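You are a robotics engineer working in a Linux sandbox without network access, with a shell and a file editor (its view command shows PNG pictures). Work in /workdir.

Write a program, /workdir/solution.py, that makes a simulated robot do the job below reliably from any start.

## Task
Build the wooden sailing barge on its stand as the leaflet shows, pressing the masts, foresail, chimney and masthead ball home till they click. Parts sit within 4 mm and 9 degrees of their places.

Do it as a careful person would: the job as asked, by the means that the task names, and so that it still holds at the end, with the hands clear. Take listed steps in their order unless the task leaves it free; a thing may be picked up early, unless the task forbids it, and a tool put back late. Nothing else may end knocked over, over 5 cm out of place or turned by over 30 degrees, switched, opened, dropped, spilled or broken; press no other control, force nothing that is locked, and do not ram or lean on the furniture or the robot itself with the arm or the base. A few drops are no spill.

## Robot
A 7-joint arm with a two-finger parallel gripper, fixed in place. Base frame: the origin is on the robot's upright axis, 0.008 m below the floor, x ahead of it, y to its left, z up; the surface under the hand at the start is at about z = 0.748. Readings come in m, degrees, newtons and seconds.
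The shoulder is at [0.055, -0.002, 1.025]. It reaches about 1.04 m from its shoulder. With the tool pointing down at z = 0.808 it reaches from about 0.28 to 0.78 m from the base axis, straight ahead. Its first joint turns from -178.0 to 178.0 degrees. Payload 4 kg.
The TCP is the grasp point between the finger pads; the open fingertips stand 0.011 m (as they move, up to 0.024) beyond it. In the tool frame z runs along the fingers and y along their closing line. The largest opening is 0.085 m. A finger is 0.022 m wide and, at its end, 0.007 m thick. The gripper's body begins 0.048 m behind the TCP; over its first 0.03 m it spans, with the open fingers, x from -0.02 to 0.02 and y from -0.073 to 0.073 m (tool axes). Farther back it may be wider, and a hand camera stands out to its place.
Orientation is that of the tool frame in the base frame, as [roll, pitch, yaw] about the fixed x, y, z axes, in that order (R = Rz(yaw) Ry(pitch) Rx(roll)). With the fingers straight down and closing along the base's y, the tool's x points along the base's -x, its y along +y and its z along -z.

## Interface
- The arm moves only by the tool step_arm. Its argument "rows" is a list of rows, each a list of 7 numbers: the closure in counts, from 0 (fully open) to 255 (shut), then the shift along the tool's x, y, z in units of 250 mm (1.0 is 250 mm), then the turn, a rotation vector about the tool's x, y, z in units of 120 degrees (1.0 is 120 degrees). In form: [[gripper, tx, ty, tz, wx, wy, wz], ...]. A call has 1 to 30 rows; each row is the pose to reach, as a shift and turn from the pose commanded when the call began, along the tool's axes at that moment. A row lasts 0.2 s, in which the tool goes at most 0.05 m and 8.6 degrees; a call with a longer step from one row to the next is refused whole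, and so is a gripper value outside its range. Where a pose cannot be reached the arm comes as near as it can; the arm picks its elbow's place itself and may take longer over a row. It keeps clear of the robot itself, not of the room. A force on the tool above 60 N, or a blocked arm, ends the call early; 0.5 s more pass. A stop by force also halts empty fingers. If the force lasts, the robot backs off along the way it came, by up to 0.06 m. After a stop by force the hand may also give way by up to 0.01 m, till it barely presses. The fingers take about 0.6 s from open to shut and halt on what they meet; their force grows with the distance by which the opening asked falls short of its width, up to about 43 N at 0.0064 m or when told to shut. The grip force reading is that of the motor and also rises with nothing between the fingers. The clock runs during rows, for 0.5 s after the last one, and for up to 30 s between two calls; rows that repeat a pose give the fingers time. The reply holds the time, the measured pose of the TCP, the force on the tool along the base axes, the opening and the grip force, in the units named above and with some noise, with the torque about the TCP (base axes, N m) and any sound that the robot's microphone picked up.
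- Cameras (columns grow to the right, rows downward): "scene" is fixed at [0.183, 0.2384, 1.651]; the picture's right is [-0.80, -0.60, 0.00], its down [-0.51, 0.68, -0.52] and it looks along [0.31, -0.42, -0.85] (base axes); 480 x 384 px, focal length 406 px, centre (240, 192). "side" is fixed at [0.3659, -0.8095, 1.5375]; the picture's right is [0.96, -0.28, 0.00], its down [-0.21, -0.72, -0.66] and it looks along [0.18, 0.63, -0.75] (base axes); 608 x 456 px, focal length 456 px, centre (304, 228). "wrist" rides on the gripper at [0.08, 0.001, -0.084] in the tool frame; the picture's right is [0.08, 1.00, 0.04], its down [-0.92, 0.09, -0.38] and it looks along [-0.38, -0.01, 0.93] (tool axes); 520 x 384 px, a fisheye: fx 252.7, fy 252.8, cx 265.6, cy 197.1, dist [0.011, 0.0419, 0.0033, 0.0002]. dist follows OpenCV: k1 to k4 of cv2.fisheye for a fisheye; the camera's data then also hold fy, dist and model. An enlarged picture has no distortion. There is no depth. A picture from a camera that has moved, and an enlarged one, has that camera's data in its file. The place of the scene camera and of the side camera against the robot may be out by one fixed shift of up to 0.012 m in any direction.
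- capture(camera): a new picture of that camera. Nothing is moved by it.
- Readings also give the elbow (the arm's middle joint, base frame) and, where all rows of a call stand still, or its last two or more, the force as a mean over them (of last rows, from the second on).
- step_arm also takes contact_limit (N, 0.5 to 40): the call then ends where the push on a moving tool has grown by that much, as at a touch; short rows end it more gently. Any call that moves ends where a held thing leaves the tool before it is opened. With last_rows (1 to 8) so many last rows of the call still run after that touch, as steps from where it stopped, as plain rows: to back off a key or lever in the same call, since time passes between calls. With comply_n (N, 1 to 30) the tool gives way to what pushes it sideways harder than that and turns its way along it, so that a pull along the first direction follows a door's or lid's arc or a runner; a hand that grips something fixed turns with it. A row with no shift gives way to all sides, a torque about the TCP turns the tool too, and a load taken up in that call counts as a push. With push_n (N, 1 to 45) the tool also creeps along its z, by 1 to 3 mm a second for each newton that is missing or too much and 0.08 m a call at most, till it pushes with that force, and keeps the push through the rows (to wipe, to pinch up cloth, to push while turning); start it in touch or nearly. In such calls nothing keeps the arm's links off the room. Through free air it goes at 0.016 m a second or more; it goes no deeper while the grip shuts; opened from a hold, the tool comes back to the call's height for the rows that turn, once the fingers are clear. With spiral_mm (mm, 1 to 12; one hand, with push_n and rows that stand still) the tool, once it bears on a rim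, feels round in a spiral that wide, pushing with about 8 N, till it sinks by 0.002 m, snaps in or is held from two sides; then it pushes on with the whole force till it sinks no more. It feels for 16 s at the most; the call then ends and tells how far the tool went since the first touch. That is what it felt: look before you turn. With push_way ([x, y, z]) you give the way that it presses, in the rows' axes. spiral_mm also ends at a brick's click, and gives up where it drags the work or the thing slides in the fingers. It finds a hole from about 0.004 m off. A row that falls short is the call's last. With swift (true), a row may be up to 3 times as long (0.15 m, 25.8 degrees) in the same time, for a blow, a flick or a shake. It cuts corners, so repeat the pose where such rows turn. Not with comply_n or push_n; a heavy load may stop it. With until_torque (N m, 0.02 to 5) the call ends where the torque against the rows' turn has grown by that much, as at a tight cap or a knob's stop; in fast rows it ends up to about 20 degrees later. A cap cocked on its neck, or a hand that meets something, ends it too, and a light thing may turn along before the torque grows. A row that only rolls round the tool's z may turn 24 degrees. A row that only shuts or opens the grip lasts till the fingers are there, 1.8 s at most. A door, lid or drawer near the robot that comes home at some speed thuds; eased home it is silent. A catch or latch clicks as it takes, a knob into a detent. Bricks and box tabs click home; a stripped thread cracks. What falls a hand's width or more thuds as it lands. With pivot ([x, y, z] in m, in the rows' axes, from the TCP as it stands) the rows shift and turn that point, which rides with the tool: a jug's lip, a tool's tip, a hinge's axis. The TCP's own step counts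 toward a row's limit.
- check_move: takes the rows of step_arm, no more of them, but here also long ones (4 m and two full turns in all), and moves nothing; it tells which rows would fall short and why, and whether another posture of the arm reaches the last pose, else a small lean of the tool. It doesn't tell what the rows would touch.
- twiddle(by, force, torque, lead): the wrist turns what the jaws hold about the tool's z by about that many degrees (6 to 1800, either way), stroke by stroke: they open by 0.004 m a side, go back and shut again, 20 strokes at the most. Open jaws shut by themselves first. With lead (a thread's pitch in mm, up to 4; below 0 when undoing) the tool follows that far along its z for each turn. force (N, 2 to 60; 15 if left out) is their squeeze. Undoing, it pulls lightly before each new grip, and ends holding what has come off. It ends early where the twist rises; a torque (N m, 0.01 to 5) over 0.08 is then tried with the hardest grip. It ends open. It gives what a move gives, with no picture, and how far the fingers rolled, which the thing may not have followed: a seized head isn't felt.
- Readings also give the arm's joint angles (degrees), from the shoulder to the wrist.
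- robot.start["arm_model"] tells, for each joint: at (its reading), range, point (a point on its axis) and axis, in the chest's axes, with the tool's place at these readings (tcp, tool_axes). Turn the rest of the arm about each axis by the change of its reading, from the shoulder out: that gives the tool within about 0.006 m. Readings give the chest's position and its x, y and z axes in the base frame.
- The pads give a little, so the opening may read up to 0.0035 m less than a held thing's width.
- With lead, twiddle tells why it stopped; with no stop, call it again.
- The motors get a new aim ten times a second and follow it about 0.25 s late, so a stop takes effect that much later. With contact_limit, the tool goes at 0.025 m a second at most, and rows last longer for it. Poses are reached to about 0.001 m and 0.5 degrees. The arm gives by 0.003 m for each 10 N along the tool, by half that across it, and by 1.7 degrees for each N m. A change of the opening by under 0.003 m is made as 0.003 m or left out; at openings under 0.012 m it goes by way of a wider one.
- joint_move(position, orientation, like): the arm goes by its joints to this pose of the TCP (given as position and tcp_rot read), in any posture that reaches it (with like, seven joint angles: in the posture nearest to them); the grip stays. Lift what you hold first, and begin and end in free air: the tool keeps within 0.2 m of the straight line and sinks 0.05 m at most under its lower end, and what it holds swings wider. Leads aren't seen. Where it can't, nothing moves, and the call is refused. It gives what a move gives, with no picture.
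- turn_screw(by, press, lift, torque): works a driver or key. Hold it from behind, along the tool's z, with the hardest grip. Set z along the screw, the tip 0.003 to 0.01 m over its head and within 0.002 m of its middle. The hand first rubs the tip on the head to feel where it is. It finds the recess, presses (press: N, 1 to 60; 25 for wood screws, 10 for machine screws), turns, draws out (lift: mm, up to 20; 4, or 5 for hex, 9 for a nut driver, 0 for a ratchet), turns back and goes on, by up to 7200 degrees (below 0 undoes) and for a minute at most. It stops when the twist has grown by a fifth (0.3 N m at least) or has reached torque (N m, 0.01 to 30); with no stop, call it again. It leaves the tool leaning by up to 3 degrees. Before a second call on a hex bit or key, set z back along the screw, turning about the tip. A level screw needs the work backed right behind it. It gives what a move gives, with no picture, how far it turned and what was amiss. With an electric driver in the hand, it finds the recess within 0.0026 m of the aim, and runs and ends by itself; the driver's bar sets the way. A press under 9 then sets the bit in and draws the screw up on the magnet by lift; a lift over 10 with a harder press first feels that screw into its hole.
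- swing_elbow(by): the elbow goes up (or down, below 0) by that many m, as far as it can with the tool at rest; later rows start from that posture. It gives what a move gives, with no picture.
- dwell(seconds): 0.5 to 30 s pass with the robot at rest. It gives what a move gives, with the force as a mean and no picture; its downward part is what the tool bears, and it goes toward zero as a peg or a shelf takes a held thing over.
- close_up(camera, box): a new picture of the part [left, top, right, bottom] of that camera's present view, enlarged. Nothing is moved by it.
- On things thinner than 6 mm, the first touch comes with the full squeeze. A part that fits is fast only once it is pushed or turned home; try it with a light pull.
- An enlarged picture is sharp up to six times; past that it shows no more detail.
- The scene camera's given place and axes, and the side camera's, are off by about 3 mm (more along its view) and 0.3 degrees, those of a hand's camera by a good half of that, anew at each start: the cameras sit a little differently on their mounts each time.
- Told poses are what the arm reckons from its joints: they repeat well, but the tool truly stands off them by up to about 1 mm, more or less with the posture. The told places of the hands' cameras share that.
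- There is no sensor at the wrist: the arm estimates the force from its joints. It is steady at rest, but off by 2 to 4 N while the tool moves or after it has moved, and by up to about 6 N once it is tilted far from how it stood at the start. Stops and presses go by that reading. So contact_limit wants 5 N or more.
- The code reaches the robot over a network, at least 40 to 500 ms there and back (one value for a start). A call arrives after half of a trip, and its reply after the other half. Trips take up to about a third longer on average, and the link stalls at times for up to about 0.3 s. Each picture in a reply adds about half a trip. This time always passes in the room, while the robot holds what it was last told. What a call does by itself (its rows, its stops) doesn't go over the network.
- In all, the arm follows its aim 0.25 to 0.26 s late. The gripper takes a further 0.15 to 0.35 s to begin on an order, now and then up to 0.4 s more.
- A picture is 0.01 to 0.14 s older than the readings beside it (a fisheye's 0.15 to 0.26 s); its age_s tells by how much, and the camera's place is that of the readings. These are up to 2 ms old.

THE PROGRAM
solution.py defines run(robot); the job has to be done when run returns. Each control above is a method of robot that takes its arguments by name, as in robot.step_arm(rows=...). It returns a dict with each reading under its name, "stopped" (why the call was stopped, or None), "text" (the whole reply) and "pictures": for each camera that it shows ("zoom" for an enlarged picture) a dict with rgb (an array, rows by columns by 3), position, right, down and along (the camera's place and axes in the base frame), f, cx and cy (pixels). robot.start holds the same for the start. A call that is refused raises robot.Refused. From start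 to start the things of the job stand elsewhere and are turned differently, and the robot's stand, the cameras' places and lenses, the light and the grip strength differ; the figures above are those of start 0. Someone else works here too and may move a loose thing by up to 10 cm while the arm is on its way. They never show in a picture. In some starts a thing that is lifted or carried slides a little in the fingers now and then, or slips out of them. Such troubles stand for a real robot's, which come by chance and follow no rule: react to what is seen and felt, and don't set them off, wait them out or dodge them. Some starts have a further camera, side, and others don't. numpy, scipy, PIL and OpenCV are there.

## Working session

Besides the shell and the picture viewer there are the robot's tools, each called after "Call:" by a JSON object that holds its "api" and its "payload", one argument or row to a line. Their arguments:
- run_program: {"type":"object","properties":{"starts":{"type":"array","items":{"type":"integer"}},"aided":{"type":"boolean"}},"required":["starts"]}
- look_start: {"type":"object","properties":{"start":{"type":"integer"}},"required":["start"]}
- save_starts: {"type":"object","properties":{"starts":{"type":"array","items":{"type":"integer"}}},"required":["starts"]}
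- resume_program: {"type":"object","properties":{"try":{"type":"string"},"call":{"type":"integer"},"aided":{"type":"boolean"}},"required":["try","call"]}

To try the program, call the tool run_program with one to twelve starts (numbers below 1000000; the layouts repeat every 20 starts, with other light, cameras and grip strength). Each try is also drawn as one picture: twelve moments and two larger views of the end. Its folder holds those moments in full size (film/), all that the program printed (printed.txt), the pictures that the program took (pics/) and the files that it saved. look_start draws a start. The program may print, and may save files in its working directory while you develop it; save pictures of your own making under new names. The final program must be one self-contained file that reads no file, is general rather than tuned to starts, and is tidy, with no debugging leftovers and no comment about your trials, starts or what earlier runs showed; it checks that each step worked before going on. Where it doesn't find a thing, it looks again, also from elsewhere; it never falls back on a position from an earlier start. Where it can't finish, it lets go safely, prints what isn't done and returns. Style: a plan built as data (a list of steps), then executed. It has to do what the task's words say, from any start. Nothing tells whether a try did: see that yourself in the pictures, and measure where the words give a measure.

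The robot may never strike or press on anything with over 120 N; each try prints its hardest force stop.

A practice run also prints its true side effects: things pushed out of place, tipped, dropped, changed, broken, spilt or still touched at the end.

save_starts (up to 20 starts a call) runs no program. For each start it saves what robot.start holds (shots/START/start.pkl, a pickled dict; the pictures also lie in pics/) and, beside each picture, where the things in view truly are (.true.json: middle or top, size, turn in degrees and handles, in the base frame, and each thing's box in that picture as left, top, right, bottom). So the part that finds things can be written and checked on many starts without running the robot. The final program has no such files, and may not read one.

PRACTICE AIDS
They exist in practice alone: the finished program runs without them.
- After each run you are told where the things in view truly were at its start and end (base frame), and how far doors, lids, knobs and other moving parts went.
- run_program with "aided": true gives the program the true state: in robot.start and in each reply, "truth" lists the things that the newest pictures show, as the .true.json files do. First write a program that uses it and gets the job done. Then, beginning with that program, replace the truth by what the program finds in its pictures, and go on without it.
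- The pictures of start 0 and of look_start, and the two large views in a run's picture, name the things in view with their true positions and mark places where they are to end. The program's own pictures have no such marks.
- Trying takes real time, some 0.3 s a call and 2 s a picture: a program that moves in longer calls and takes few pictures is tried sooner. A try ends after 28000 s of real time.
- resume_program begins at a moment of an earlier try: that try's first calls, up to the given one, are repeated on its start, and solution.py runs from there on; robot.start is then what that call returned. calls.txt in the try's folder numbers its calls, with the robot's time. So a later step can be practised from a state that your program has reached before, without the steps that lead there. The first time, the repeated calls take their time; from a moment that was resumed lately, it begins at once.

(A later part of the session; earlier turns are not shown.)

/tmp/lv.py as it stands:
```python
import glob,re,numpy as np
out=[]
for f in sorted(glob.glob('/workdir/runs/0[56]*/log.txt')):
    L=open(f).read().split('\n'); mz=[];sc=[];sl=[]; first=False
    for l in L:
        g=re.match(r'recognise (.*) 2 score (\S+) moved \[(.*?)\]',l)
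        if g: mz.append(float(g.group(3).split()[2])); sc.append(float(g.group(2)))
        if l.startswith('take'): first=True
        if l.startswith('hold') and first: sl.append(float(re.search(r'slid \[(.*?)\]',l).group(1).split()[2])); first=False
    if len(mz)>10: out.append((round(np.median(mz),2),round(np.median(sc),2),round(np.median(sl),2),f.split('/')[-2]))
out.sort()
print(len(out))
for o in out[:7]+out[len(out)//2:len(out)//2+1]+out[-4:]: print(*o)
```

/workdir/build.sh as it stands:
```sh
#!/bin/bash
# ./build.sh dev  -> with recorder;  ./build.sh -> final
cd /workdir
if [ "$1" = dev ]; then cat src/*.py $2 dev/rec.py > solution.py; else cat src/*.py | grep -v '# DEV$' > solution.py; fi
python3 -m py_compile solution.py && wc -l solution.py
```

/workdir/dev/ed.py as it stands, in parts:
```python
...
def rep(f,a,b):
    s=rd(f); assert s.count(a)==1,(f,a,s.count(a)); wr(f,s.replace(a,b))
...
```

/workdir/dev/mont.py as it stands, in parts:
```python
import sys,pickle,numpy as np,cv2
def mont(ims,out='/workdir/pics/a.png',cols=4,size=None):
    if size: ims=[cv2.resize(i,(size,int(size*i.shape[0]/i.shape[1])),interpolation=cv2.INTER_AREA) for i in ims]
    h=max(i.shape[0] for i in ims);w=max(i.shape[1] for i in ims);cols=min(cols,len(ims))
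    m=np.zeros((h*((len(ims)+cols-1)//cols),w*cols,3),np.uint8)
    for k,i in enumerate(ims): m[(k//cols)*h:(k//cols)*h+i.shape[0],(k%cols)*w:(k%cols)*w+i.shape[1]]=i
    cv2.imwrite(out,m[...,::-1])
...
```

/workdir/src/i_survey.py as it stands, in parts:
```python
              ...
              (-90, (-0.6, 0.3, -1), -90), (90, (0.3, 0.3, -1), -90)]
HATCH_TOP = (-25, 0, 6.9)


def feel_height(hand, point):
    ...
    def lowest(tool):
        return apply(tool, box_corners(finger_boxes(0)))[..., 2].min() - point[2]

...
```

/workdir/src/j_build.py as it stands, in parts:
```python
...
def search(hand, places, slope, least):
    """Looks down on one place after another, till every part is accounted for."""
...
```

Call:
{"api": "run_program", "payload": {
  "starts": [245,225,250,252,254,255,256,257,258,259,261,268]
}}

```text
start 245: the program ran to its end; ended at 1261 s after 681 calls; force stops 0; side effects: none; picture: runs/066_start245/film.png
truly, at the start (base frame, m): rudder middle [0.57, 0.086, 0.77], turned 114.0 degrees; leeboard middle [0.494, 0.097, 0.753], turned 43.0 degrees; leeboard middle [0.656, -0.365, 0.757], turned 29.0 degrees; deck cabin middle [0.533, 0.251, 0.76], turned 0.0 degrees; long hatch cover middle [0.393, -0.182, 0.754], turned 83.0 degrees; toy barrel middle [0.63, -0.005, 0.76], turned 50.0 degrees; toy barrel middle [0.494, -0.065, 0.751], turned 98.0 degrees; toy barrel middle [0.456, -0.122, 0.751], turned 122.0 degrees; toy barrel middle [0.531, -0.36, 0.751], turned -9.0 degrees; short hatch cover middle [0.541, -0.182, 0.762], turned 15.0 degrees; lifebuoy middle [0.6, -0.211, 0.754], turned -155.0 degrees; windlass middle [0.584, -0.462, 0.75], turned -113.0 degrees; topsail middle [0.696, 0.134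, 0.762], turned 40.0 degrees; stove chimney middle [0.475, 0.196, 0.747], turned 0.0 degrees; small mast middle [0.764, 0.183, 0.799], turned -84.0 degrees; main mast middle [0.82, -0.325, 0.832], turned -84.0 degrees
truly, at the end (base frame, m): rudder middle [0.7, 0.078, 0.791], turned -83.0 degrees; leeboard middle [0.676, -0.077, 0.791], turned -83.0 degrees; leeboard middle [0.758, -0.068, 0.791], turned -83.0 degrees; deck cabin middle [0.71, -0.003, 0.813], turned 97.0 degrees; long hatch cover middle [0.718, -0.073, 0.811], turned -83.0 degrees; toy barrel middle [0.719, -0.084, 0.824], turned -21.0 degrees; toy barrel middle [0.714, -0.04, 0.824], turned -123.0 degrees; toy barrel middle [0.721, -0.105, 0.824], turned 176.0 degrees; toy barrel middle [0.717, -0.062, 0.824], turned 81.0 degrees; short hatch cover middle [0.729, -0.169, 0.811], turned -83.0 degrees; lifebuoy middle [0.728, -0.169, 0.818], turned -151.0 degrees; windlass middle [0.732, -0.205, 0.807], turned -83.0 degrees; topsail middle [0.72, -0.097, 0.94], turned -83.0 degrees; stove chimney middle [0.71, -0.003, 0.831], turned 42.0 degrees; small mast middle [0.702, 0.057, 0.848], turned -83.0 degrees; main mast middle [0.719, -0.085, 0.882], turned -83.0 degrees
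TROUBLE starboard leeboard it is no longer where it was
TROUBLE barrel the fingers did not close on it squarely
TROUBLE barrel it is no longer where it was
The barge is built.
calls 681 real 1955 cpu 148

start 225: the program ran to its end; ended at 1405 s after 771 calls; force stops 0; side effects: none; picture: runs/066_start225/film.png
truly, at the start (base frame, m): rudder middle [0.57, 0.086, 0.77], turned 114.0 degrees; leeboard middle [0.499, 0.091, 0.757], turned 47.0 degrees; leeboard middle [0.649, -0.363, 0.757], turned 24.0 degrees; deck cabin middle [0.534, 0.251, 0.76], turned -1.0 degrees; long hatch cover middle [0.393, -0.182, 0.754], turned 83.0 degrees; toy barrel middle [0.63, -0.005, 0.76], turned 50.0 degrees; toy barrel middle [0.494, -0.065, 0.751], turned 98.0 degrees; toy barrel middle [0.456, -0.122, 0.751], turned 122.0 degrees; toy barrel middle [0.531, -0.36, 0.751], turned -9.0 degrees; short hatch cover middle [0.541, -0.182, 0.762], turned 15.0 degrees; lifebuoy middle [0.6, -0.211, 0.754], turned -155.0 degrees; windlass middle [0.584, -0.462, 0.75], turned -113.0 degrees; topsail middle [0.696, 0.134, 0.762], turned 40.0 degrees; stove chimney middle [0.475, 0.199, 0.747], turned 7.0 degrees; small mast middle [0.764, 0.183, 0.799], turned -84.0 degrees; main mast middle [0.82, -0.325, 0.832], turned -84.0 degrees
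truly, at the end (base frame, m): rudder middle [0.699, 0.078, 0.791], turned -83.0 degrees; leeboard middle [0.676, -0.077, 0.791], turned -83.0 degrees; leeboard middle [0.758, -0.067, 0.791], turned -83.0 degrees; deck cabin middle [0.709, -0.003, 0.813], turned 97.0 degrees; long hatch cover middle [0.717, -0.072, 0.811], turned 97.0 degrees; toy barrel middle [0.713, -0.039, 0.824], turned -26.0 degrees; toy barrel middle [0.721, -0.106, 0.824], turned -115.0 degrees; toy barrel middle [0.716, -0.062, 0.824], turned -87.0 degrees; toy barrel middle [0.719, -0.084, 0.824], turned 95.0 degrees; short hatch cover middle [0.729, -0.169, 0.811], turned -83.0 degrees; lifebuoy middle [0.729, -0.168, 0.818], turned -20.0 degrees; windlass middle [0.734, -0.204, 0.807], turned -83.0 degrees; topsail middle [0.72, -0.096, 0.94], turned -83.0 degrees; stove chimney middle [0.709, -0.003, 0.831], turned 58.0 degrees; small mast middle [0.701, 0.057, 0.848], turned -83.0 degrees; main mast middle [0.718, -0.084, 0.882], turned -83.0 degrees
TROUBLE long hatch cover the fingers did not close on it squarely
TROUBLE long hatch cover it slipped out of the fingers
NEIGHBOUR barrel 1.5
TROUBLE long hatch cover it does not sit in the fingers as it should
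TROUBLE chimney it slipped out of the fingers
The barge is built.
calls 771 real 2119 cpu 162

start 250: the program ran to its end; ended at 1259 s after 657 calls; force stops 0; side effects: none; picture: runs/066_start250/film.png
truly, at the start (base frame, m): rudder middle [0.598, -0.009, 0.77], turned 60.0 degrees; leeboard middle [0.525, 0.151, 0.754], turned 177.0 degrees; leeboard middle [0.539, -0.331, 0.758], turned -178.0 degrees; deck cabin middle [0.489, 0.033, 0.761], turned 70.0 degrees; long hatch cover middle [0.483, -0.091, 0.761], turned -24.0 degrees; toy barrel middle [0.391, -0.158, 0.752], turned -75.0 degrees; toy barrel middle [0.533, -0.012, 0.76], turned -169.0 degrees; toy barrel middle [0.453, -0.335, 0.752], turned -175.0 degrees; toy barrel middle [0.503, -0.514, 0.752], turned -152.0 degrees; short hatch cover middle [0.373, -0.237, 0.754], turned -165.0 degrees; lifebuoy middle [0.489, -0.401, 0.754], turned -114.0 degrees; windlass middle [0.567, -0.232, 0.758], turned 171.0 degrees; topsail middle [0.755, 0.039, 0.763], turned -44.0 degrees; stove chimney middle [0.641, 0.211, 0.748], turned -162.0 degrees; small mast middle [0.778, 0.103, 0.798], turned -94.0 degrees; main mast middle [0.743, -0.399, 0.831], turned -94.0 degrees
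truly, at the end (base frame, m): rudder middle [0.697, 0.012, 0.79], turned -94.0 degrees; leeboard middle [0.647, -0.134, 0.791], turned -94.0 degrees; leeboard middle [0.728, -0.139, 0.791], turned -94.0 degrees; deck cabin middle [0.692, -0.068, 0.812], turned 87.0 degrees; long hatch cover middle [0.687, -0.138, 0.811], turned 86.0 degrees; toy barrel middle [0.688, -0.127, 0.823], turned -12.0 degrees; toy barrel middle [0.685, -0.17, 0.823], turned -148.0 degrees; toy barrel middle [0.689, -0.105, 0.823], turned 121.0 degrees; toy barrel middle [0.687, -0.149, 0.823], turned -90.0 degrees; short hatch cover middle [0.681, -0.231, 0.81], turned -94.0 degrees; lifebuoy middle [0.681, -0.232, 0.817], turned -169.0 degrees; windlass middle [0.679, -0.267, 0.806], turned 86.0 degrees; topsail middle [0.686, -0.161, 0.937], turned -93.0 degrees; stove chimney middle [0.692, -0.068, 0.83], turned 12.0 degrees; small mast middle [0.696, -0.009, 0.847], turned -94.0 degrees; main mast middle [0.687, -0.149, 0.881], turned -93.0 degrees
The barge is built.
calls 657 real 2189 cpu 280

start 252: the program ran to its end; ended at 1413 s after 740 calls; force stops 0; side effects: none; picture: runs/066_start252/film.png
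truly, at the start (base frame, m): rudder middle [0.495, 0.319, 0.779], turned -84.0 degrees; leeboard middle [0.416, 0.275, 0.754], turned 96.0 degrees; leeboard middle [0.527, -0.19, 0.766], turned -155.0 degrees; deck cabin middle [0.503, 0.377, 0.77], turned 169.0 degrees; long hatch cover middle [0.48, 0.13, 0.771], turned -102.0 degrees; toy barrel middle [0.525, 0.069, 0.768], turned 88.0 degrees; toy barrel middle [0.451, 0.008, 0.76], turned 69.0 degrees; toy barrel middle [0.405, -0.245, 0.76], turned 82.0 degrees; toy barrel middle [0.479, -0.314, 0.76], turned 91.0 degrees; short hatch cover middle [0.576, -0.006, 0.771], turned 157.0 degrees; lifebuoy middle [0.414, -0.086, 0.754], turned 67.0 degrees; windlass middle [0.591, -0.196, 0.767], turned -52.0 degrees; topsail middle [0.636, 0.248, 0.771], turned -166.0 degrees; stove chimney middle [0.424, 0.159, 0.756], turned -97.0 degrees; small mast middle [0.726, 0.307, 0.808], turned -85.0 degrees; main mast middle [0.768, -0.211, 0.842], turned -85.0 degrees
truly, at the end (base frame, m): rudder middle [0.66, 0.203, 0.8], turned -86.0 degrees; leeboard middle [0.63, 0.047, 0.8], turned -86.0 degrees; leeboard middle [0.714, 0.053, 0.8], turned -86.0 degrees; deck cabin middle [0.666, 0.12, 0.822], turned 94.0 degrees; long hatch cover middle [0.672, 0.049, 0.821], turned 94.0 degrees; toy barrel middle [0.67, 0.083, 0.833], turned 125.0 degrees; toy barrel middle [0.675, 0.016, 0.833], turned -16.0 degrees; toy barrel middle [0.673, 0.038, 0.833], turned 91.0 degrees; toy barrel middle [0.672, 0.061, 0.833], turned -34.0 degrees; short hatch cover middle [0.679, -0.049, 0.82], turned 94.0 degrees; lifebuoy middle [0.68, -0.049, 0.827], turned 125.0 degrees; windlass middle [0.682, -0.085, 0.816], turned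 -86.0 degrees; topsail middle [0.675, 0.025, 0.952], turned -88.0 degrees; stove chimney middle [0.666, 0.12, 0.84], turned 16.0 degrees; small mast middle [0.662, 0.181, 0.858], turned -86.0 degrees; main mast middle [0.673, 0.037, 0.893], turned -86.0 degrees
TROUBLE barrel the fingers did not close on it squarely
TROUBLE barrel it is no longer where it was
The barge is built.
calls 740 real 2064 cpu 109

start 254: the program ran to its end; ended at 1103 s after 685 calls; force stops 0; side effects: none; picture: runs/066_start254/film.png
truly, at the start (base frame, m): rudder middle [0.512, 0.156, 0.766], turned 92.0 degrees; leeboard middle [0.503, 0.05, 0.753], turned 130.0 degrees; leeboard middle [0.467, -0.114, 0.753], turned -89.0 degrees; deck cabin middle [0.587, 0.043, 0.769], turned 172.0 degrees; long hatch cover middle [0.427, -0.285, 0.758], turned -91.0 degrees; toy barrel middle [0.598, -0.202, 0.764], turned -80.0 degrees; toy barrel middle [0.561, -0.115, 0.764], turned -135.0 degrees; toy barrel middle [0.528, -0.291, 0.764], turned -148.0 degrees; toy barrel middle [0.543, -0.165, 0.764], turned 163.0 degrees; short hatch cover middle [0.462, -0.389, 0.758], turned 77.0 degrees; lifebuoy middle [0.651, -0.368, 0.758], turned -179.0 degrees; windlass middle [0.529, -0.454, 0.753], turned -84.0 degrees; topsail middle [0.734, 0.151, 0.767], turned -132.0 degrees; stove chimney middle [0.629, 0.148, 0.76], turned 11.0 degrees; small mast middle [0.841, 0.153, 0.805], turned -95.0 degrees; main mast middle [0.797, -0.38, 0.84], turned -95.0 degrees
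truly, at the end (base frame, m): rudder middle [0.755, 0.058, 0.796], turned -95.0 degrees; leeboard middle [0.699, -0.096, 0.796], turned -95.0 degrees; leeboard middle [0.785, -0.103, 0.796], turned -95.0 degrees; deck cabin middle [0.748, -0.027, 0.82], turned 86.0 degrees; long hatch cover middle [0.743, -0.1, 0.818], turned -95.0 degrees; toy barrel middle [0.744, -0.088, 0.831], turned 152.0 degrees; toy barrel middle [0.74, -0.134, 0.831], turned -67.0 degrees; toy barrel middle [0.742, -0.111, 0.831], turned -2.0 degrees; toy barrel middle [0.746, -0.065, 0.831], turned -155.0 degrees; short hatch cover middle [0.734, -0.201, 0.818], turned -95.0 degrees; lifebuoy middle [0.735, -0.2, 0.825], turned 160.0 degrees; windlass middle [0.731, -0.238, 0.813], turned -95.0 degrees; topsail middle [0.74, -0.126, 0.953], turned -95.0 degrees; stove chimney middle [0.748, -0.027, 0.838], turned 11.0 degrees; small mast middle [0.753, 0.035, 0.856], turned -95.0 degrees; main mast middle [0.741, -0.113, 0.892], turned -94.0 degrees
TROUBLE starboard leeboard it slipped out of the fingers
The barge is built.
calls 685 real 1792 cpu 118

start 255: the program ran to its end; ended at 1502 s after 700 calls; force stops 0; side effects: none; picture: runs/066_start255/film.png
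truly, at the start (base frame, m): rudder middle [0.473, 0.149, 0.774], turned 145.0 degrees; leeboard middle [0.516, 0.275, 0.761], turned -142.0 degrees; leeboard middle [0.546, -0.297, 0.761], turned -106.0 degrees; deck cabin middle [0.381, 0.217, 0.759], turned -90.0 degrees; long hatch cover middle [0.331, -0.114, 0.758], turned -121.0 degrees; toy barrel middle [0.419, 0.08, 0.755], turned 148.0 degrees; toy barrel middle [0.404, -0.121, 0.755], turned 33.0 degrees; toy barrel middle [0.422, -0.048, 0.755], turned 21.0 degrees; toy barrel middle [0.461, -0.107, 0.764], turned -117.0 degrees; short hatch cover middle [0.399, 0.01, 0.758], turned 40.0 degrees; lifebuoy middle [0.517, -0.176, 0.758], turned -112.0 degrees; windlass middle [0.42, -0.322, 0.758], turned -65.0 degrees; topsail middle [0.706, 0.159, 0.766], turned -46.0 degrees; stove chimney middle [0.543, 0.162, 0.76], turned 155.0 degrees; small mast middle [0.745, 0.208, 0.803], turned -93.0 degrees; main mast middle [0.719, -0.307, 0.837], turned -93.0 degrees
truly, at the end (base frame, m): rudder middle [0.663, 0.114, 0.795], turned -92.0 degrees; leeboard middle [0.615, -0.036, 0.795], turned -92.0 degrees; leeboard middle [0.698, -0.04, 0.795], turned -92.0 degrees; deck cabin middle [0.659, 0.032, 0.817], turned -92.0 degrees; long hatch cover middle [0.657, -0.038, 0.816], turned -92.0 degrees; toy barrel middle [0.659, -0.005, 0.828], turned -143.0 degrees; toy barrel middle [0.658, -0.027, 0.828], turned -167.0 degrees; toy barrel middle [0.657, -0.049, 0.828], turned 165.0 degrees; toy barrel middle [0.656, -0.072, 0.828], turned 48.0 degrees; short hatch cover middle [0.653, -0.136, 0.815], turned 87.0 degrees; lifebuoy middle [0.654, -0.136, 0.822], turned 10.0 degrees; windlass middle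 [0.651, -0.171, 0.811], turned 88.0 degrees; topsail middle [0.656, -0.063, 0.946], turned -92.0 degrees; stove chimney middle [0.659, 0.032, 0.835], turned 13.0 degrees; small mast middle [0.662, 0.093, 0.853], turned -92.0 degrees; main mast middle [0.656, -0.051, 0.887], turned -92.0 degrees
TROUBLE short hatch cover it does not sit in the fingers as it should
TROUBLE masthead ball the fingers did not close on it squarely
TROUBLE masthead ball it is no longer where it was
The barge is built.
calls 700 real 2082 cpu 108

start 256: the program ran to its end; ended at 1068 s after 628 calls; force stops 0; side effects: none; picture: runs/066_start256/film.png
truly, at the start (base frame, m): rudder middle [0.396, 0.21, 0.751], turned -8.0 degrees; leeboard middle [0.434, 0.103, 0.739], turned 115.0 degrees; leeboard middle [0.54, -0.398, 0.735], turned 18.0 degrees; deck cabin middle [0.501, 0.132, 0.754], turned -104.0 degrees; long hatch cover middle [0.441, -0.129, 0.749], turned -159.0 degrees; toy barrel middle [0.589, -0.06, 0.75], turned -67.0 degrees; toy barrel middle [0.514, -0.236, 0.75], turned 174.0 degrees; toy barrel middle [0.522, -0.044, 0.75], turned 107.0 degrees; toy barrel middle [0.376, -0.023, 0.741], turned -150.0 degrees; short hatch cover middle [0.441, -0.228, 0.744], turned -145.0 degrees; lifebuoy middle [0.502, -0.279, 0.744], turned -127.0 degrees; windlass middle [0.569, -0.325, 0.748], turned 31.0 degrees; topsail middle [0.624, 0.197, 0.752], turned 178.0 degrees; stove chimney middle [0.508, 0.227, 0.746], turned -132.0 degrees; small mast middle [0.718, 0.237, 0.788], turned -85.0 degrees; main mast middle [0.761, -0.267, 0.821], turned -85.0 degrees
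truly, at the end (base frame, m): rudder middle [0.653, 0.135, 0.78], turned -85.0 degrees; leeboard middle [0.625, -0.017, 0.78], turned -85.0 degrees; leeboard middle [0.706, -0.01, 0.78], turned -85.0 degrees; deck cabin middle [0.659, 0.055, 0.802], turned -85.0 degrees; long hatch cover middle [0.666, -0.015, 0.801], turned -85.0 degrees; toy barrel middle [0.665, -0.004, 0.813], turned -141.0 degrees; toy barrel middle [0.663, 0.018, 0.813], turned 55.0 degrees; toy barrel middle [0.667, -0.026, 0.813], turned -38.0 degrees; toy barrel middle [0.669, -0.048, 0.813], turned -55.0 degrees; short hatch cover middle [0.674, -0.11, 0.8], turned -85.0 degrees; lifebuoy middle [0.674, -0.11, 0.807], turned 164.0 degrees; windlass middle [0.677, -0.145, 0.796], turned 95.0 degrees; topsail middle [0.667, -0.038, 0.928], turned -85.0 degrees; stove chimney middle [0.659, 0.055, 0.82], turned -25.0 degrees; small mast middle [0.654, 0.114, 0.837], turned -85.0 degrees; main mast middle [0.666, -0.026, 0.871], turned -85.0 degrees
TROUBLE short hatch cover it is no longer where it was
The barge is built.
calls 628 real 1672 cpu 119

start 257: the program ran to its end; ended at 1138 s after 614 calls; force stops 0; side effects: none; picture: runs/066_start257/film.png
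truly, at the start (base frame, m): rudder middle [0.454, 0.078, 0.77], turned 64.0 degrees; leeboard middle [0.584, 0.046, 0.766], turned -19.0 degrees; leeboard middle [0.472, -0.288, 0.759], turned 5.0 degrees; deck cabin middle [0.503, 0.148, 0.764], turned -5.0 degrees; long hatch cover middle [0.433, -0.047, 0.763], turned 150.0 degrees; toy barrel middle [0.473, -0.201, 0.76], turned -145.0 degrees; toy barrel middle [0.506, -0.36, 0.768], turned 118.0 degrees; toy barrel middle [0.602, -0.402, 0.768], turned 111.0 degrees; toy barrel middle [0.609, -0.151, 0.768], turned 113.0 degrees; short hatch cover middle [0.594, -0.092, 0.771], turned -7.0 degrees; lifebuoy middle [0.536, -0.219, 0.762], turned 67.0 degrees; windlass middle [0.461, -0.145, 0.758], turned -98.0 degrees; topsail middle [0.681, 0.137, 0.771], turned 3.0 degrees; stove chimney middle [0.551, 0.218, 0.764], turned 149.0 degrees; small mast middle [0.79, 0.136, 0.807], turned -94.0 degrees; main mast middle [0.757, -0.367, 0.84], turned -94.0 degrees
truly, at the end (base frame, m): rudder middle [0.709, 0.045, 0.799], turned -93.0 degrees; leeboard middle [0.66, -0.101, 0.799], turned -93.0 degrees; leeboard middle [0.741, -0.106, 0.799], turned -93.0 degrees; deck cabin middle [0.705, -0.036, 0.821], turned -93.0 degrees; long hatch cover middle [0.701, -0.105, 0.819], turned -93.0 degrees; toy barrel middle [0.703, -0.072, 0.831], turned 170.0 degrees; toy barrel middle [0.699, -0.138, 0.831], turned 108.0 degrees; toy barrel middle [0.702, -0.094, 0.831], turned 157.0 degrees; toy barrel middle [0.701, -0.115, 0.831], turned 42.0 degrees; short hatch cover middle [0.696, -0.199, 0.819], turned 87.0 degrees; lifebuoy middle [0.696, -0.199, 0.825], turned -79.0 degrees; windlass middle [0.694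, -0.234, 0.815], turned 87.0 degrees; topsail middle [0.7, -0.128, 0.946], turned -93.0 degrees; stove chimney middle [0.705, -0.036, 0.838], turned 27.0 degrees; small mast middle [0.707, 0.024, 0.855], turned -93.0 degrees; main mast middle [0.7, -0.116, 0.889], turned -93.0 degrees
The barge is built.
calls 614 real 1739 cpu 100

start 258: the program ran to its end; ended at 1104 s after 655 calls; force stops 0; side effects: none; picture: runs/066_start258/film.png
truly, at the start (base frame, m): rudder middle [0.438, 0.209, 0.772], turned -10.0 degrees; leeboard middle [0.513, 0.315, 0.765], turned 175.0 degrees; leeboard middle [0.644, -0.267, 0.768], turned 82.0 degrees; deck cabin middle [0.605, 0.165, 0.775], turned -49.0 degrees; long hatch cover middle [0.434, -0.18, 0.764], turned 35.0 degrees; toy barrel middle [0.597, -0.043, 0.77], turned 109.0 degrees; toy barrel middle [0.601, 0.094, 0.77], turned 61.0 degrees; toy barrel middle [0.584, -0.34, 0.77], turned -17.0 degrees; toy barrel middle [0.462, -0.046, 0.762], turned -24.0 degrees; short hatch cover middle [0.392, 0.104, 0.764], turned 77.0 degrees; lifebuoy middle [0.604, -0.194, 0.764], turned -132.0 degrees; windlass middle [0.542, 0.073, 0.768], turned 56.0 degrees; topsail middle [0.685, 0.27, 0.773], turned -159.0 degrees; stove chimney middle [0.492, 0.264, 0.765], turned -118.0 degrees; small mast middle [0.777, 0.28, 0.811], turned -89.0 degrees; main mast middle [0.787, -0.261, 0.847], turned -89.0 degrees
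truly, at the end (base frame, m): rudder middle [0.699, 0.176, 0.803], turned -89.0 degrees; leeboard middle [0.659, 0.015, 0.803], turned -89.0 degrees; leeboard middle [0.746, 0.017, 0.803], turned -89.0 degrees; deck cabin middle [0.701, 0.089, 0.827], turned -89.0 degrees; long hatch cover middle [0.703, 0.015, 0.825], turned -88.0 degrees; toy barrel middle [0.703, 0.004, 0.838], turned 34.0 degrees; toy barrel middle [0.704, -0.02, 0.838], turned -165.0 degrees; toy barrel middle [0.703, 0.027, 0.838], turned -55.0 degrees; toy barrel middle [0.702, 0.051, 0.838], turned 20.0 degrees; short hatch cover middle [0.705, -0.086, 0.825], turned 91.0 degrees; lifebuoy middle [0.705, -0.086, 0.832], turned 105.0 degrees; windlass middle [0.705, -0.125, 0.82], turned -88.0 degrees; topsail middle [0.703, -0.011, 0.961], turned -89.0 degrees; stove chimney middle [0.701, 0.089, 0.846], turned 35.0 degrees; small mast middle [0.699, 0.153, 0.864], turned -89.0 degrees; main mast middle [0.703, 0.002, 0.9], turned -89.0 degrees
TROUBLE topsail it did not stay on its seat
The barge is built.
calls 655 real 1840 cpu 126

start 259: the program ran to its end; ended at 1331 s after 794 calls; force stops 0; side effects: none; picture: runs/066_start259/film.png
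truly, at the start (base frame, m): rudder middle [0.452, 0.095, 0.752], turned -7.0 degrees; leeboard middle [0.455, 0.264, 0.744], turned 161.0 degrees; leeboard middle [0.514, -0.246, 0.743], turned 15.0 degrees; deck cabin middle [0.578, 0.259, 0.754], turned -71.0 degrees; long hatch cover middle [0.484, -0.158, 0.749], turned -40.0 degrees; toy barrel middle [0.464, -0.05, 0.742], turned 170.0 degrees; toy barrel middle [0.505, 0.064, 0.75], turned 2.0 degrees; toy barrel middle [0.533, -0.366, 0.742], turned -28.0 degrees; toy barrel middle [0.548, 0.016, 0.75], turned -6.0 degrees; short hatch cover middle [0.408, 0.003, 0.744], turned -119.0 degrees; lifebuoy middle [0.645, -0.297, 0.744], turned 70.0 degrees; windlass middle [0.61, -0.39, 0.74], turned -140.0 degrees; topsail middle [0.802, 0.113, 0.752], turned -144.0 degrees; stove chimney middle [0.541, 0.314, 0.738], turned -41.0 degrees; small mast middle [0.752, 0.241, 0.788], turned -84.0 degrees; main mast middle [0.806, -0.262, 0.822], turned -84.0 degrees
truly, at the end (base frame, m): rudder middle [0.69, 0.138, 0.781], turned -84.0 degrees; leeboard middle [0.664, -0.015, 0.781], turned -84.0 degrees; leeboard middle [0.746, -0.007, 0.781], turned -84.0 degrees; deck cabin middle [0.697, 0.058, 0.803], turned -84.0 degrees; long hatch cover middle [0.705, -0.011, 0.801], turned 96.0 degrees; toy barrel middle [0.702, 0.022, 0.813], turned 55.0 degrees; toy barrel middle [0.707, -0.022, 0.813], turned -13.0 degrees; toy barrel middle [0.709, -0.044, 0.813], turned 56.0 degrees; toy barrel middle [0.704, 0.0, 0.813], turned -156.0 degrees; short hatch cover middle [0.715, -0.106, 0.801], turned -84.0 degrees; lifebuoy middle [0.714, -0.106, 0.807], turned 156.0 degrees; windlass middle [0.718, -0.142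, 0.797], turned 95.0 degrees; topsail middle [0.707, -0.035, 0.929], turned -84.0 degrees; stove chimney middle [0.697, 0.058, 0.82], turned 19.0 degrees; small mast middle [0.692, 0.117, 0.838], turned -84.0 degrees; main mast middle [0.706, -0.023, 0.872], turned -85.0 degrees
TROUBLE windlass the fingers did not close on it squarely
TROUBLE windlass it is no longer where it was
TROUBLE topsail it slipped out of the fingers
TROUBLE topsail there is no clear way for the arm
The barge is built.
calls 794 real 2196 cpu 186

start 261: the program ran to its end; ended at 1349 s after 727 calls; force stops 0; side effects: none; picture: runs/066_start261/film.png
truly, at the start (base frame, m): rudder middle [0.602, 0.03, 0.774], turned 71.0 degrees; leeboard middle [0.517, 0.067, 0.756], turned -144.0 degrees; leeboard middle [0.593, -0.313, 0.76], turned 159.0 degrees; deck cabin middle [0.576, 0.19, 0.767], turned 114.0 degrees; long hatch cover middle [0.61, -0.075, 0.766], turned -134.0 degrees; toy barrel middle [0.51, -0.173, 0.754], turned 60.0 degrees; toy barrel middle [0.609, -0.243, 0.763], turned 174.0 degrees; toy barrel middle [0.409, -0.21, 0.754], turned -115.0 degrees; toy barrel middle [0.459, -0.108, 0.754], turned 104.0 degrees; short hatch cover middle [0.535, -0.245, 0.765], turned 39.0 degrees; lifebuoy middle [0.603, -0.382, 0.757], turned -87.0 degrees; windlass middle [0.509, -0.344, 0.758], turned 93.0 degrees; topsail middle [0.725, 0.126, 0.766], turned -161.0 degrees; stove chimney middle [0.526, 0.211, 0.75], turned -91.0 degrees; small mast middle [0.824, 0.167, 0.803], turned -92.0 degrees; main mast middle [0.802, -0.363, 0.838], turned -92.0 degrees
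truly, at the end (base frame, m): rudder middle [0.742, 0.07, 0.795], turned -92.0 degrees; leeboard middle [0.693, -0.085, 0.795], turned -92.0 degrees; leeboard middle [0.778, -0.089, 0.795], turned -92.0 degrees; deck cabin middle [0.739, -0.014, 0.818], turned -92.0 degrees; long hatch cover middle [0.735, -0.088, 0.817], turned 87.0 degrees; toy barrel middle [0.735, -0.1, 0.829], turned 159.0 degrees; toy barrel middle [0.735, -0.077, 0.829], turned 52.0 degrees; toy barrel middle [0.734, -0.123, 0.829], turned -47.0 degrees; toy barrel middle [0.737, -0.053, 0.829], turned -172.0 degrees; short hatch cover middle [0.732, -0.188, 0.816], turned 88.0 degrees; lifebuoy middle [0.732, -0.188, 0.823], turned -151.0 degrees; windlass middle [0.729, -0.224, 0.812], turned -92.0 degrees; topsail middle [0.734, -0.113, 0.95], turned -92.0 degrees; stove chimney middle [0.739, -0.014, 0.837], turned 12.0 degrees; small mast middle [0.741, 0.048, 0.855], turned -92.0 degrees; main mast middle [0.735, -0.1, 0.89], turned -92.0 degrees
TROUBLE windlass the fingers did not close on it squarely
TROUBLE windlass it is no longer where it was
TROUBLE barrel it slipped out of the fingers
The barge is built.
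calls 727 real 2136 cpu 259

start 268: the program ran to its end; ended at 1577 s after 723 calls; force stops 0; side effects: none; picture: runs/066_start268/film.png
truly, at the start (base frame, m): rudder middle [0.671, 0.081, 0.763], turned -59.0 degrees; leeboard middle [0.494, 0.095, 0.741], turned 10.0 degrees; leeboard middle [0.591, -0.484, 0.75], turned -166.0 degrees; deck cabin middle [0.695, 0.158, 0.757], turned -131.0 degrees; long hatch cover middle [0.558, -0.066, 0.756], turned 161.0 degrees; toy barrel middle [0.535, -0.22, 0.753], turned 38.0 degrees; toy barrel middle [0.48, -0.222, 0.744], turned -179.0 degrees; toy barrel middle [0.567, -0.136, 0.753], turned 107.0 degrees; toy barrel middle [0.492, -0.163, 0.741], turned -94.0 degrees; short hatch cover middle [0.42, -0.42, 0.746], turned 96.0 degrees; lifebuoy middle [0.647, -0.371, 0.746], turned 45.0 degrees; windlass middle [0.439, -0.325, 0.742], turned -54.0 degrees; topsail middle [0.755, 0.115, 0.755], turned -1.0 degrees; stove chimney middle [0.577, 0.191, 0.748], turned 60.0 degrees; small mast middle [0.837, 0.132, 0.793], turned -94.0 degrees; main mast middle [0.799, -0.402, 0.828], turned -94.0 degrees
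truly, at the end (base frame, m): rudder middle [0.752, 0.036, 0.785], turned -94.0 degrees; leeboard middle [0.698, -0.119, 0.785], turned -94.0 degrees; leeboard middle [0.785, -0.125, 0.785], turned -94.0 degrees; deck cabin middle [0.746, -0.05, 0.808], turned 86.0 degrees; long hatch cover middle [0.741, -0.124, 0.807], turned 86.0 degrees; toy barrel middle [0.744, -0.089, 0.819], turned 68.0 degrees; toy barrel middle [0.741, -0.136, 0.819], turned -5.0 degrees; toy barrel middle [0.74, -0.159, 0.819], turned 163.0 degrees; toy barrel middle [0.742, -0.112, 0.819], turned 47.0 degrees; short hatch cover middle [0.735, -0.225, 0.806], turned -94.0 degrees; lifebuoy middle [0.735, -0.225, 0.813], turned 71.0 degrees; windlass middle [0.732, -0.261, 0.802], turned 86.0 degrees; topsail middle [0.739, -0.148, 0.941], turned -94.0 degrees; stove chimney middle [0.746, -0.05, 0.827], turned 11.0 degrees; small mast middle [0.75, 0.013, 0.845], turned -94.0 degrees; main mast middle [0.74, -0.136, 0.881], turned -94.0 degrees
The barge is built.
calls 723 real 2349 cpu 182
```

```bash
cd /workdir && cp -r src keep/src_066 && ./build.sh && for d in runs/066_*; do echo "$(basename $d) $(grep felt $d/log.txt) clicks $(grep -ciE 'snap|click' $d/log.txt) thuds $(grep -ci thud $d/log.txt)"; done; sed -i 's/0\[56\]\*/066*/; s/for o in out.*/for o in out: print(*o,end=" | ")/' /tmp/lv.py; python3 /tmp/lv.py; echo; for r in 052 053 054 058 066; do echo $r squarely $(cat runs/${r}_*/log.txt | grep -c 'TROUBLE.*squarely') moved $(cat runs/${r}_*/log.txt | grep -c 'TROUBLE.*no longer'); done
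python3 - <<'E'
import glob,re,cv2,numpy as np
for f in sorted(glob.glob('/workdir/runs/066_*/log.txt')):
    L=open(f).read().split('\n')
    for i,l in enumerate(L):
        if 'squarely' in l:
            a=[m for m in L[:i] if m.startswith('take')][-1]; b=[m for m in L[i:] if m.startswith('take')][0]
            print(f.split('/')[-2],l[8:24],[re.search(r'op (\S+)',m).group(1) for m in L[i-4:i] if ' op ' in m],re.search(r'polar \[.*?\]',a).group(0),re.search(r'polar \[.*?\]',b).group(0))
E
cat > dev/ends.py <<'E'
import glob,sys,cv2,numpy as np
ims=[]
for d in sorted(glob.glob('/workdir/runs/%s_*'%sys.argv[1])):
    im=cv2.imread(sorted(glob.glob(d+'/film/11_*'))[0]); h,w=im.shape[:2]
    im=cv2.resize(im[int(h*.12):int(h*.72),int(w*.3):int(w*.82)],(360,300),interpolation=cv2.INTER_CUBIC)
    cv2.putText(im,d[-3:],(3,20),0,.7,(0,0,0),4);cv2.putText(im,d[-3:],(3,20),0,.7,(255,255,255),2); ims.append(im)
while len(ims)%4: ims.append(0*ims[0])
cv2.imwrite('/workdir/pics/a.png',np.vstack([np.hstack(ims[i:i+4]) for i in range(0,len(ims),4)]))
E
python3 dev/ends.py 066
```

```text
2428 solution.py
066_start225 felt [-0.79 -0.81 -0.81] lean 0.00 clicks 5 thuds 0
066_start245 felt [-2.49 -2.69 -2.82] lean 0.00 clicks 5 thuds 0
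066_start250 felt [-0.86 -0.98 -1.02] lean 0.00 clicks 5 thuds 0
066_start252 felt [-0.16 -0.06 -0.12] lean 0.00 clicks 5 thuds 0
066_start254 felt [-1.61 -1.43 -1.41] lean 5.00 clicks 5 thuds 0
066_start255 felt [-0.17 -0.47 -0.29] lean 0.00 clicks 5 thuds 0
066_start256 felt [-0.9 -0.9 -0.8] lean 0.00 clicks 5 thuds 0
066_start257 felt [-1.04 -0.96 -0.94] lean 0.00 clicks 5 thuds 0
066_start258 felt [-0.89 -0.9  -0.96] lean 0.00 clicks 5 thuds 0
066_start259 felt [-1.2  -1.32 -1.09] lean 0.00 clicks 5 thuds 1
066_start261 felt [-0.69 -1.09 -1.04] lean 0.00 clicks 5 thuds 1
066_start268 felt [-0.73 -0.78 -0.54] lean 5.00 clicks 5 thuds 0
12
0.08 0.86 0.11 066_start255 | 0.15 0.82 -0.2 066_start254 | 0.18 0.84 -0.3 066_start252 | 0.22 0.83 -0.26 066_start259 | 0.23 0.73 0.08 066_start245 | 0.27 0.79 0.01 066_start250 | 0.3 0.83 0.3 066_start261 | 0.38 0.83 -0.14 066_start257 | 0.41 0.83 -0.21 066_start268 | 0.47 0.82 0.01 066_start258 | 0.48 0.82 -0.15 066_start225 | 0.56 0.8 0.33 066_start256 | 
052 squarely 5 moved 5
053 squarely 1 moved 4
054 squarely 1 moved 3
058 squarely 1 moved 2
066 squarely 6 moved 7
066_start225 long hatch cover ['52.8', '0.0', '52.5', '52.5'] polar [-29. 381. 768.   6.   3. -68.] polar [-16. 359. 766.  -7.   1. -99.]
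066_start245 barrel the finge ['30.4', '0.0', '30.7', '30.7'] polar [ -8. 439. 768.  -0.  -0.  -7.] polar [-17. 413. 768.   0.   0. -75.]
066_start252 barrel the finge ['30.8', '0.0', '30.8', '30.8'] polar [   8.  471.  785.    0.   -0. -106.] polar [ -37.  525.  777.    0.   -0. -118.]
066_start255 masthead ball th ['30.7', '0.0', '30.7', '30.7'] polar [  6. 413. 780.   0.  -0. -96.] polar [ -5. 430. 780.  -0.   0.  47.]
066_start259 windlass the fin ['54.4', '0.0', '54.8', '54.8'] polar [-36. 674. 761.   8.  -2.  75.] polar [-40. 639. 756.  -0.   0.  79.]
066_start261 windlass the fin ['57.1', '0.0', '56.7', '56.7'] polar [-38. 565. 776.  22.  -2. -47.] polar [-35. 485. 771.   9.  11. -42.]
```

View /workdir/pics/a.png

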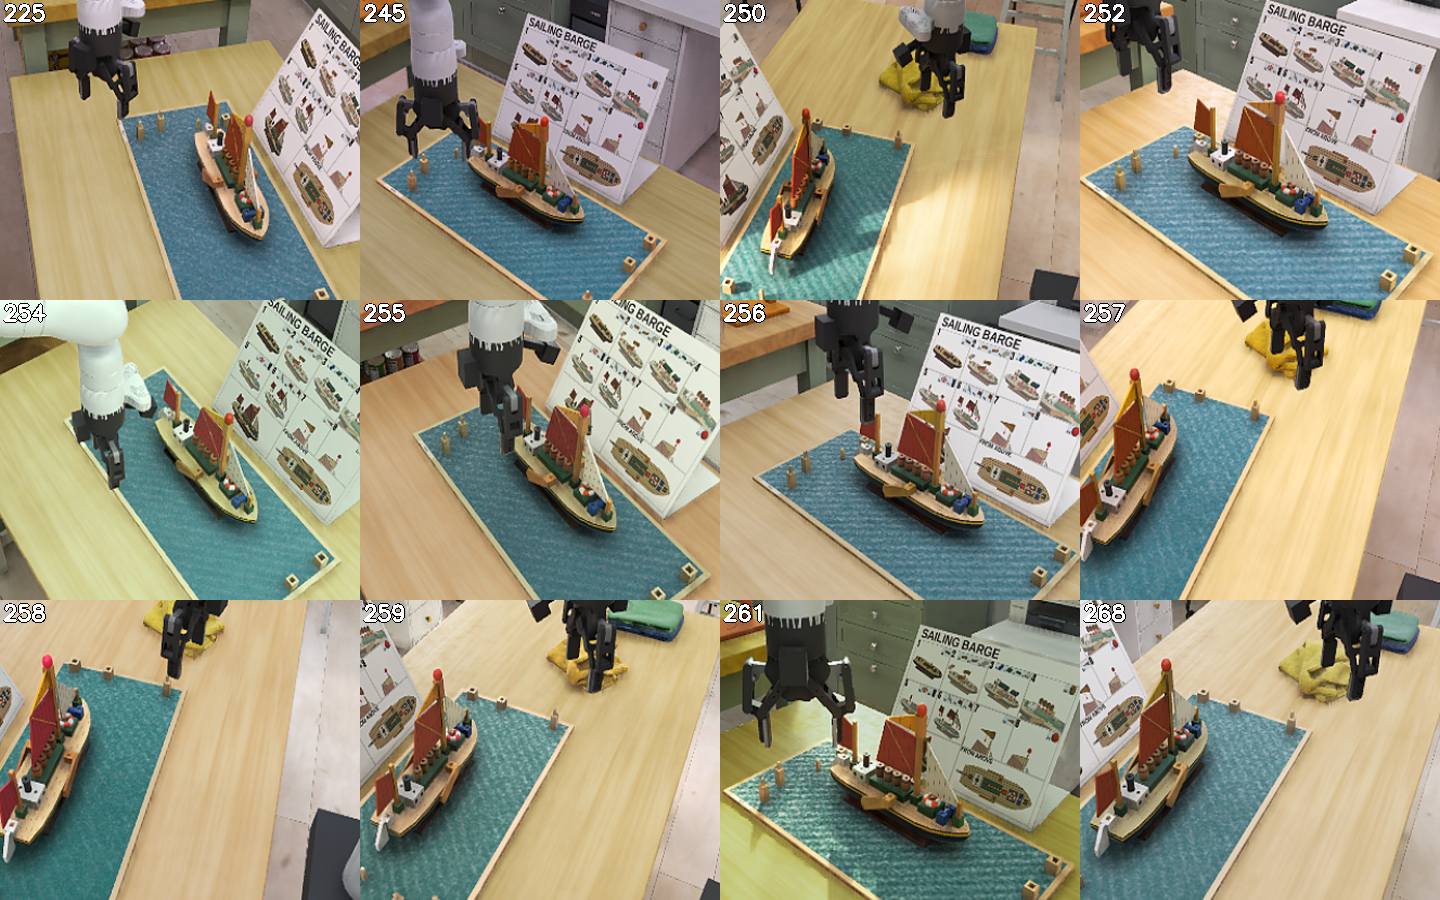

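```bash
cd /workdir && python3 - <<'E'
exec(open('/workdir/dev/ed.py').read())
rep('i_survey.py','''HATCH_TOP = (-25, 0, 6.9)
''','''# Where the hull is touched, and how far the fingers' outline reaches beyond the surface that they bear on.
HATCH_TOP, TIP_GIVE = (-25, 0, 6.9), 0.6
''')
rep('i_survey.py',"[..., 2].min() - point[2]","[..., 2].min() + TIP_GIVE - point[2]")
E
./build.sh && grep -cE 'LOG|SHOW|DEV|TRUTH|truth|pickle' solution.py; grep -nE '^(import|from) |print\(' solution.py; sed -n '/^HULL_VIEWS/,/^def find_hull/p' solution.py; cp solution.py keep/solution_067.py
```

```text
2429 solution.py
0
6:import contextlib
7:import copy
8:import functools
9:import itertools
10:from collections import Counter, namedtuple
12:import cv2
13:import numpy as np
14:from scipy.spatial import ConvexHull, cKDTree
15:from scipy.spatial.transform import Rotation
2422:        print("The barge is built.")
2425:        print("Stopped: %s. Not done: %s." % (trouble, ", ".join(left)))
HULL_VIEWS = [(90, (0.6, 0.3, -1), 90), (-90, (-0.3, 0.3, -1), 90), (0, (0, 0.8, -1), 0), (30, (0, 0, -1), 0),
              (-90, (-0.6, 0.3, -1), -90), (90, (0.3, 0.3, -1), -90)]
# Where the hull is touched, and how far the fingers' outline reaches beyond the surface that they bear on.
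HATCH_TOP, TIP_GIVE = (-25, 0, 6.9), 0.6


def feel_height(hand, point):
    """By how much the shut fingertips find a level surface higher than the point where it was seen; zero if in doubt."""
    def lowest(tool):
        return apply(tool, box_corners(finger_boxes(0)))[..., 2].min() + TIP_GIVE - point[2]

    place = hand.polar(pose(point, DOWNWARD))[:3]
    tools = hand.from_polar([(*place, 0, pitch, 0) for pitch in range(-45, 1, 5)]) @ pose(-fingertip(0) * Z)
    tool = tools[(hand.strain(pose(3 * HOVER * Z) @ tools) + angle(tools[:, :3, 2], -Z) / 15).argmin()]
    tool, rises = shifted(tool, -lowest(tool) * Z), []
    hand.set_fingers(0)
    hand.travel(shifted(tool, 3 * HOVER * Z))
    for _ in range(3):
        hand.move(shifted(tool, -8 * Z), 1.5, contact_limit=6)
        rises.append(lowest(hand.tool))
        hand.move(shifted(tool, 2 * HOVER * Z))
    hand.travel(hand.rest())
    hand.set_fingers(FULL_OPENING)
    return np.median([rise for rise in rises if abs(rise) < 5.5] or [0.0])


def find_hull(hand):
```

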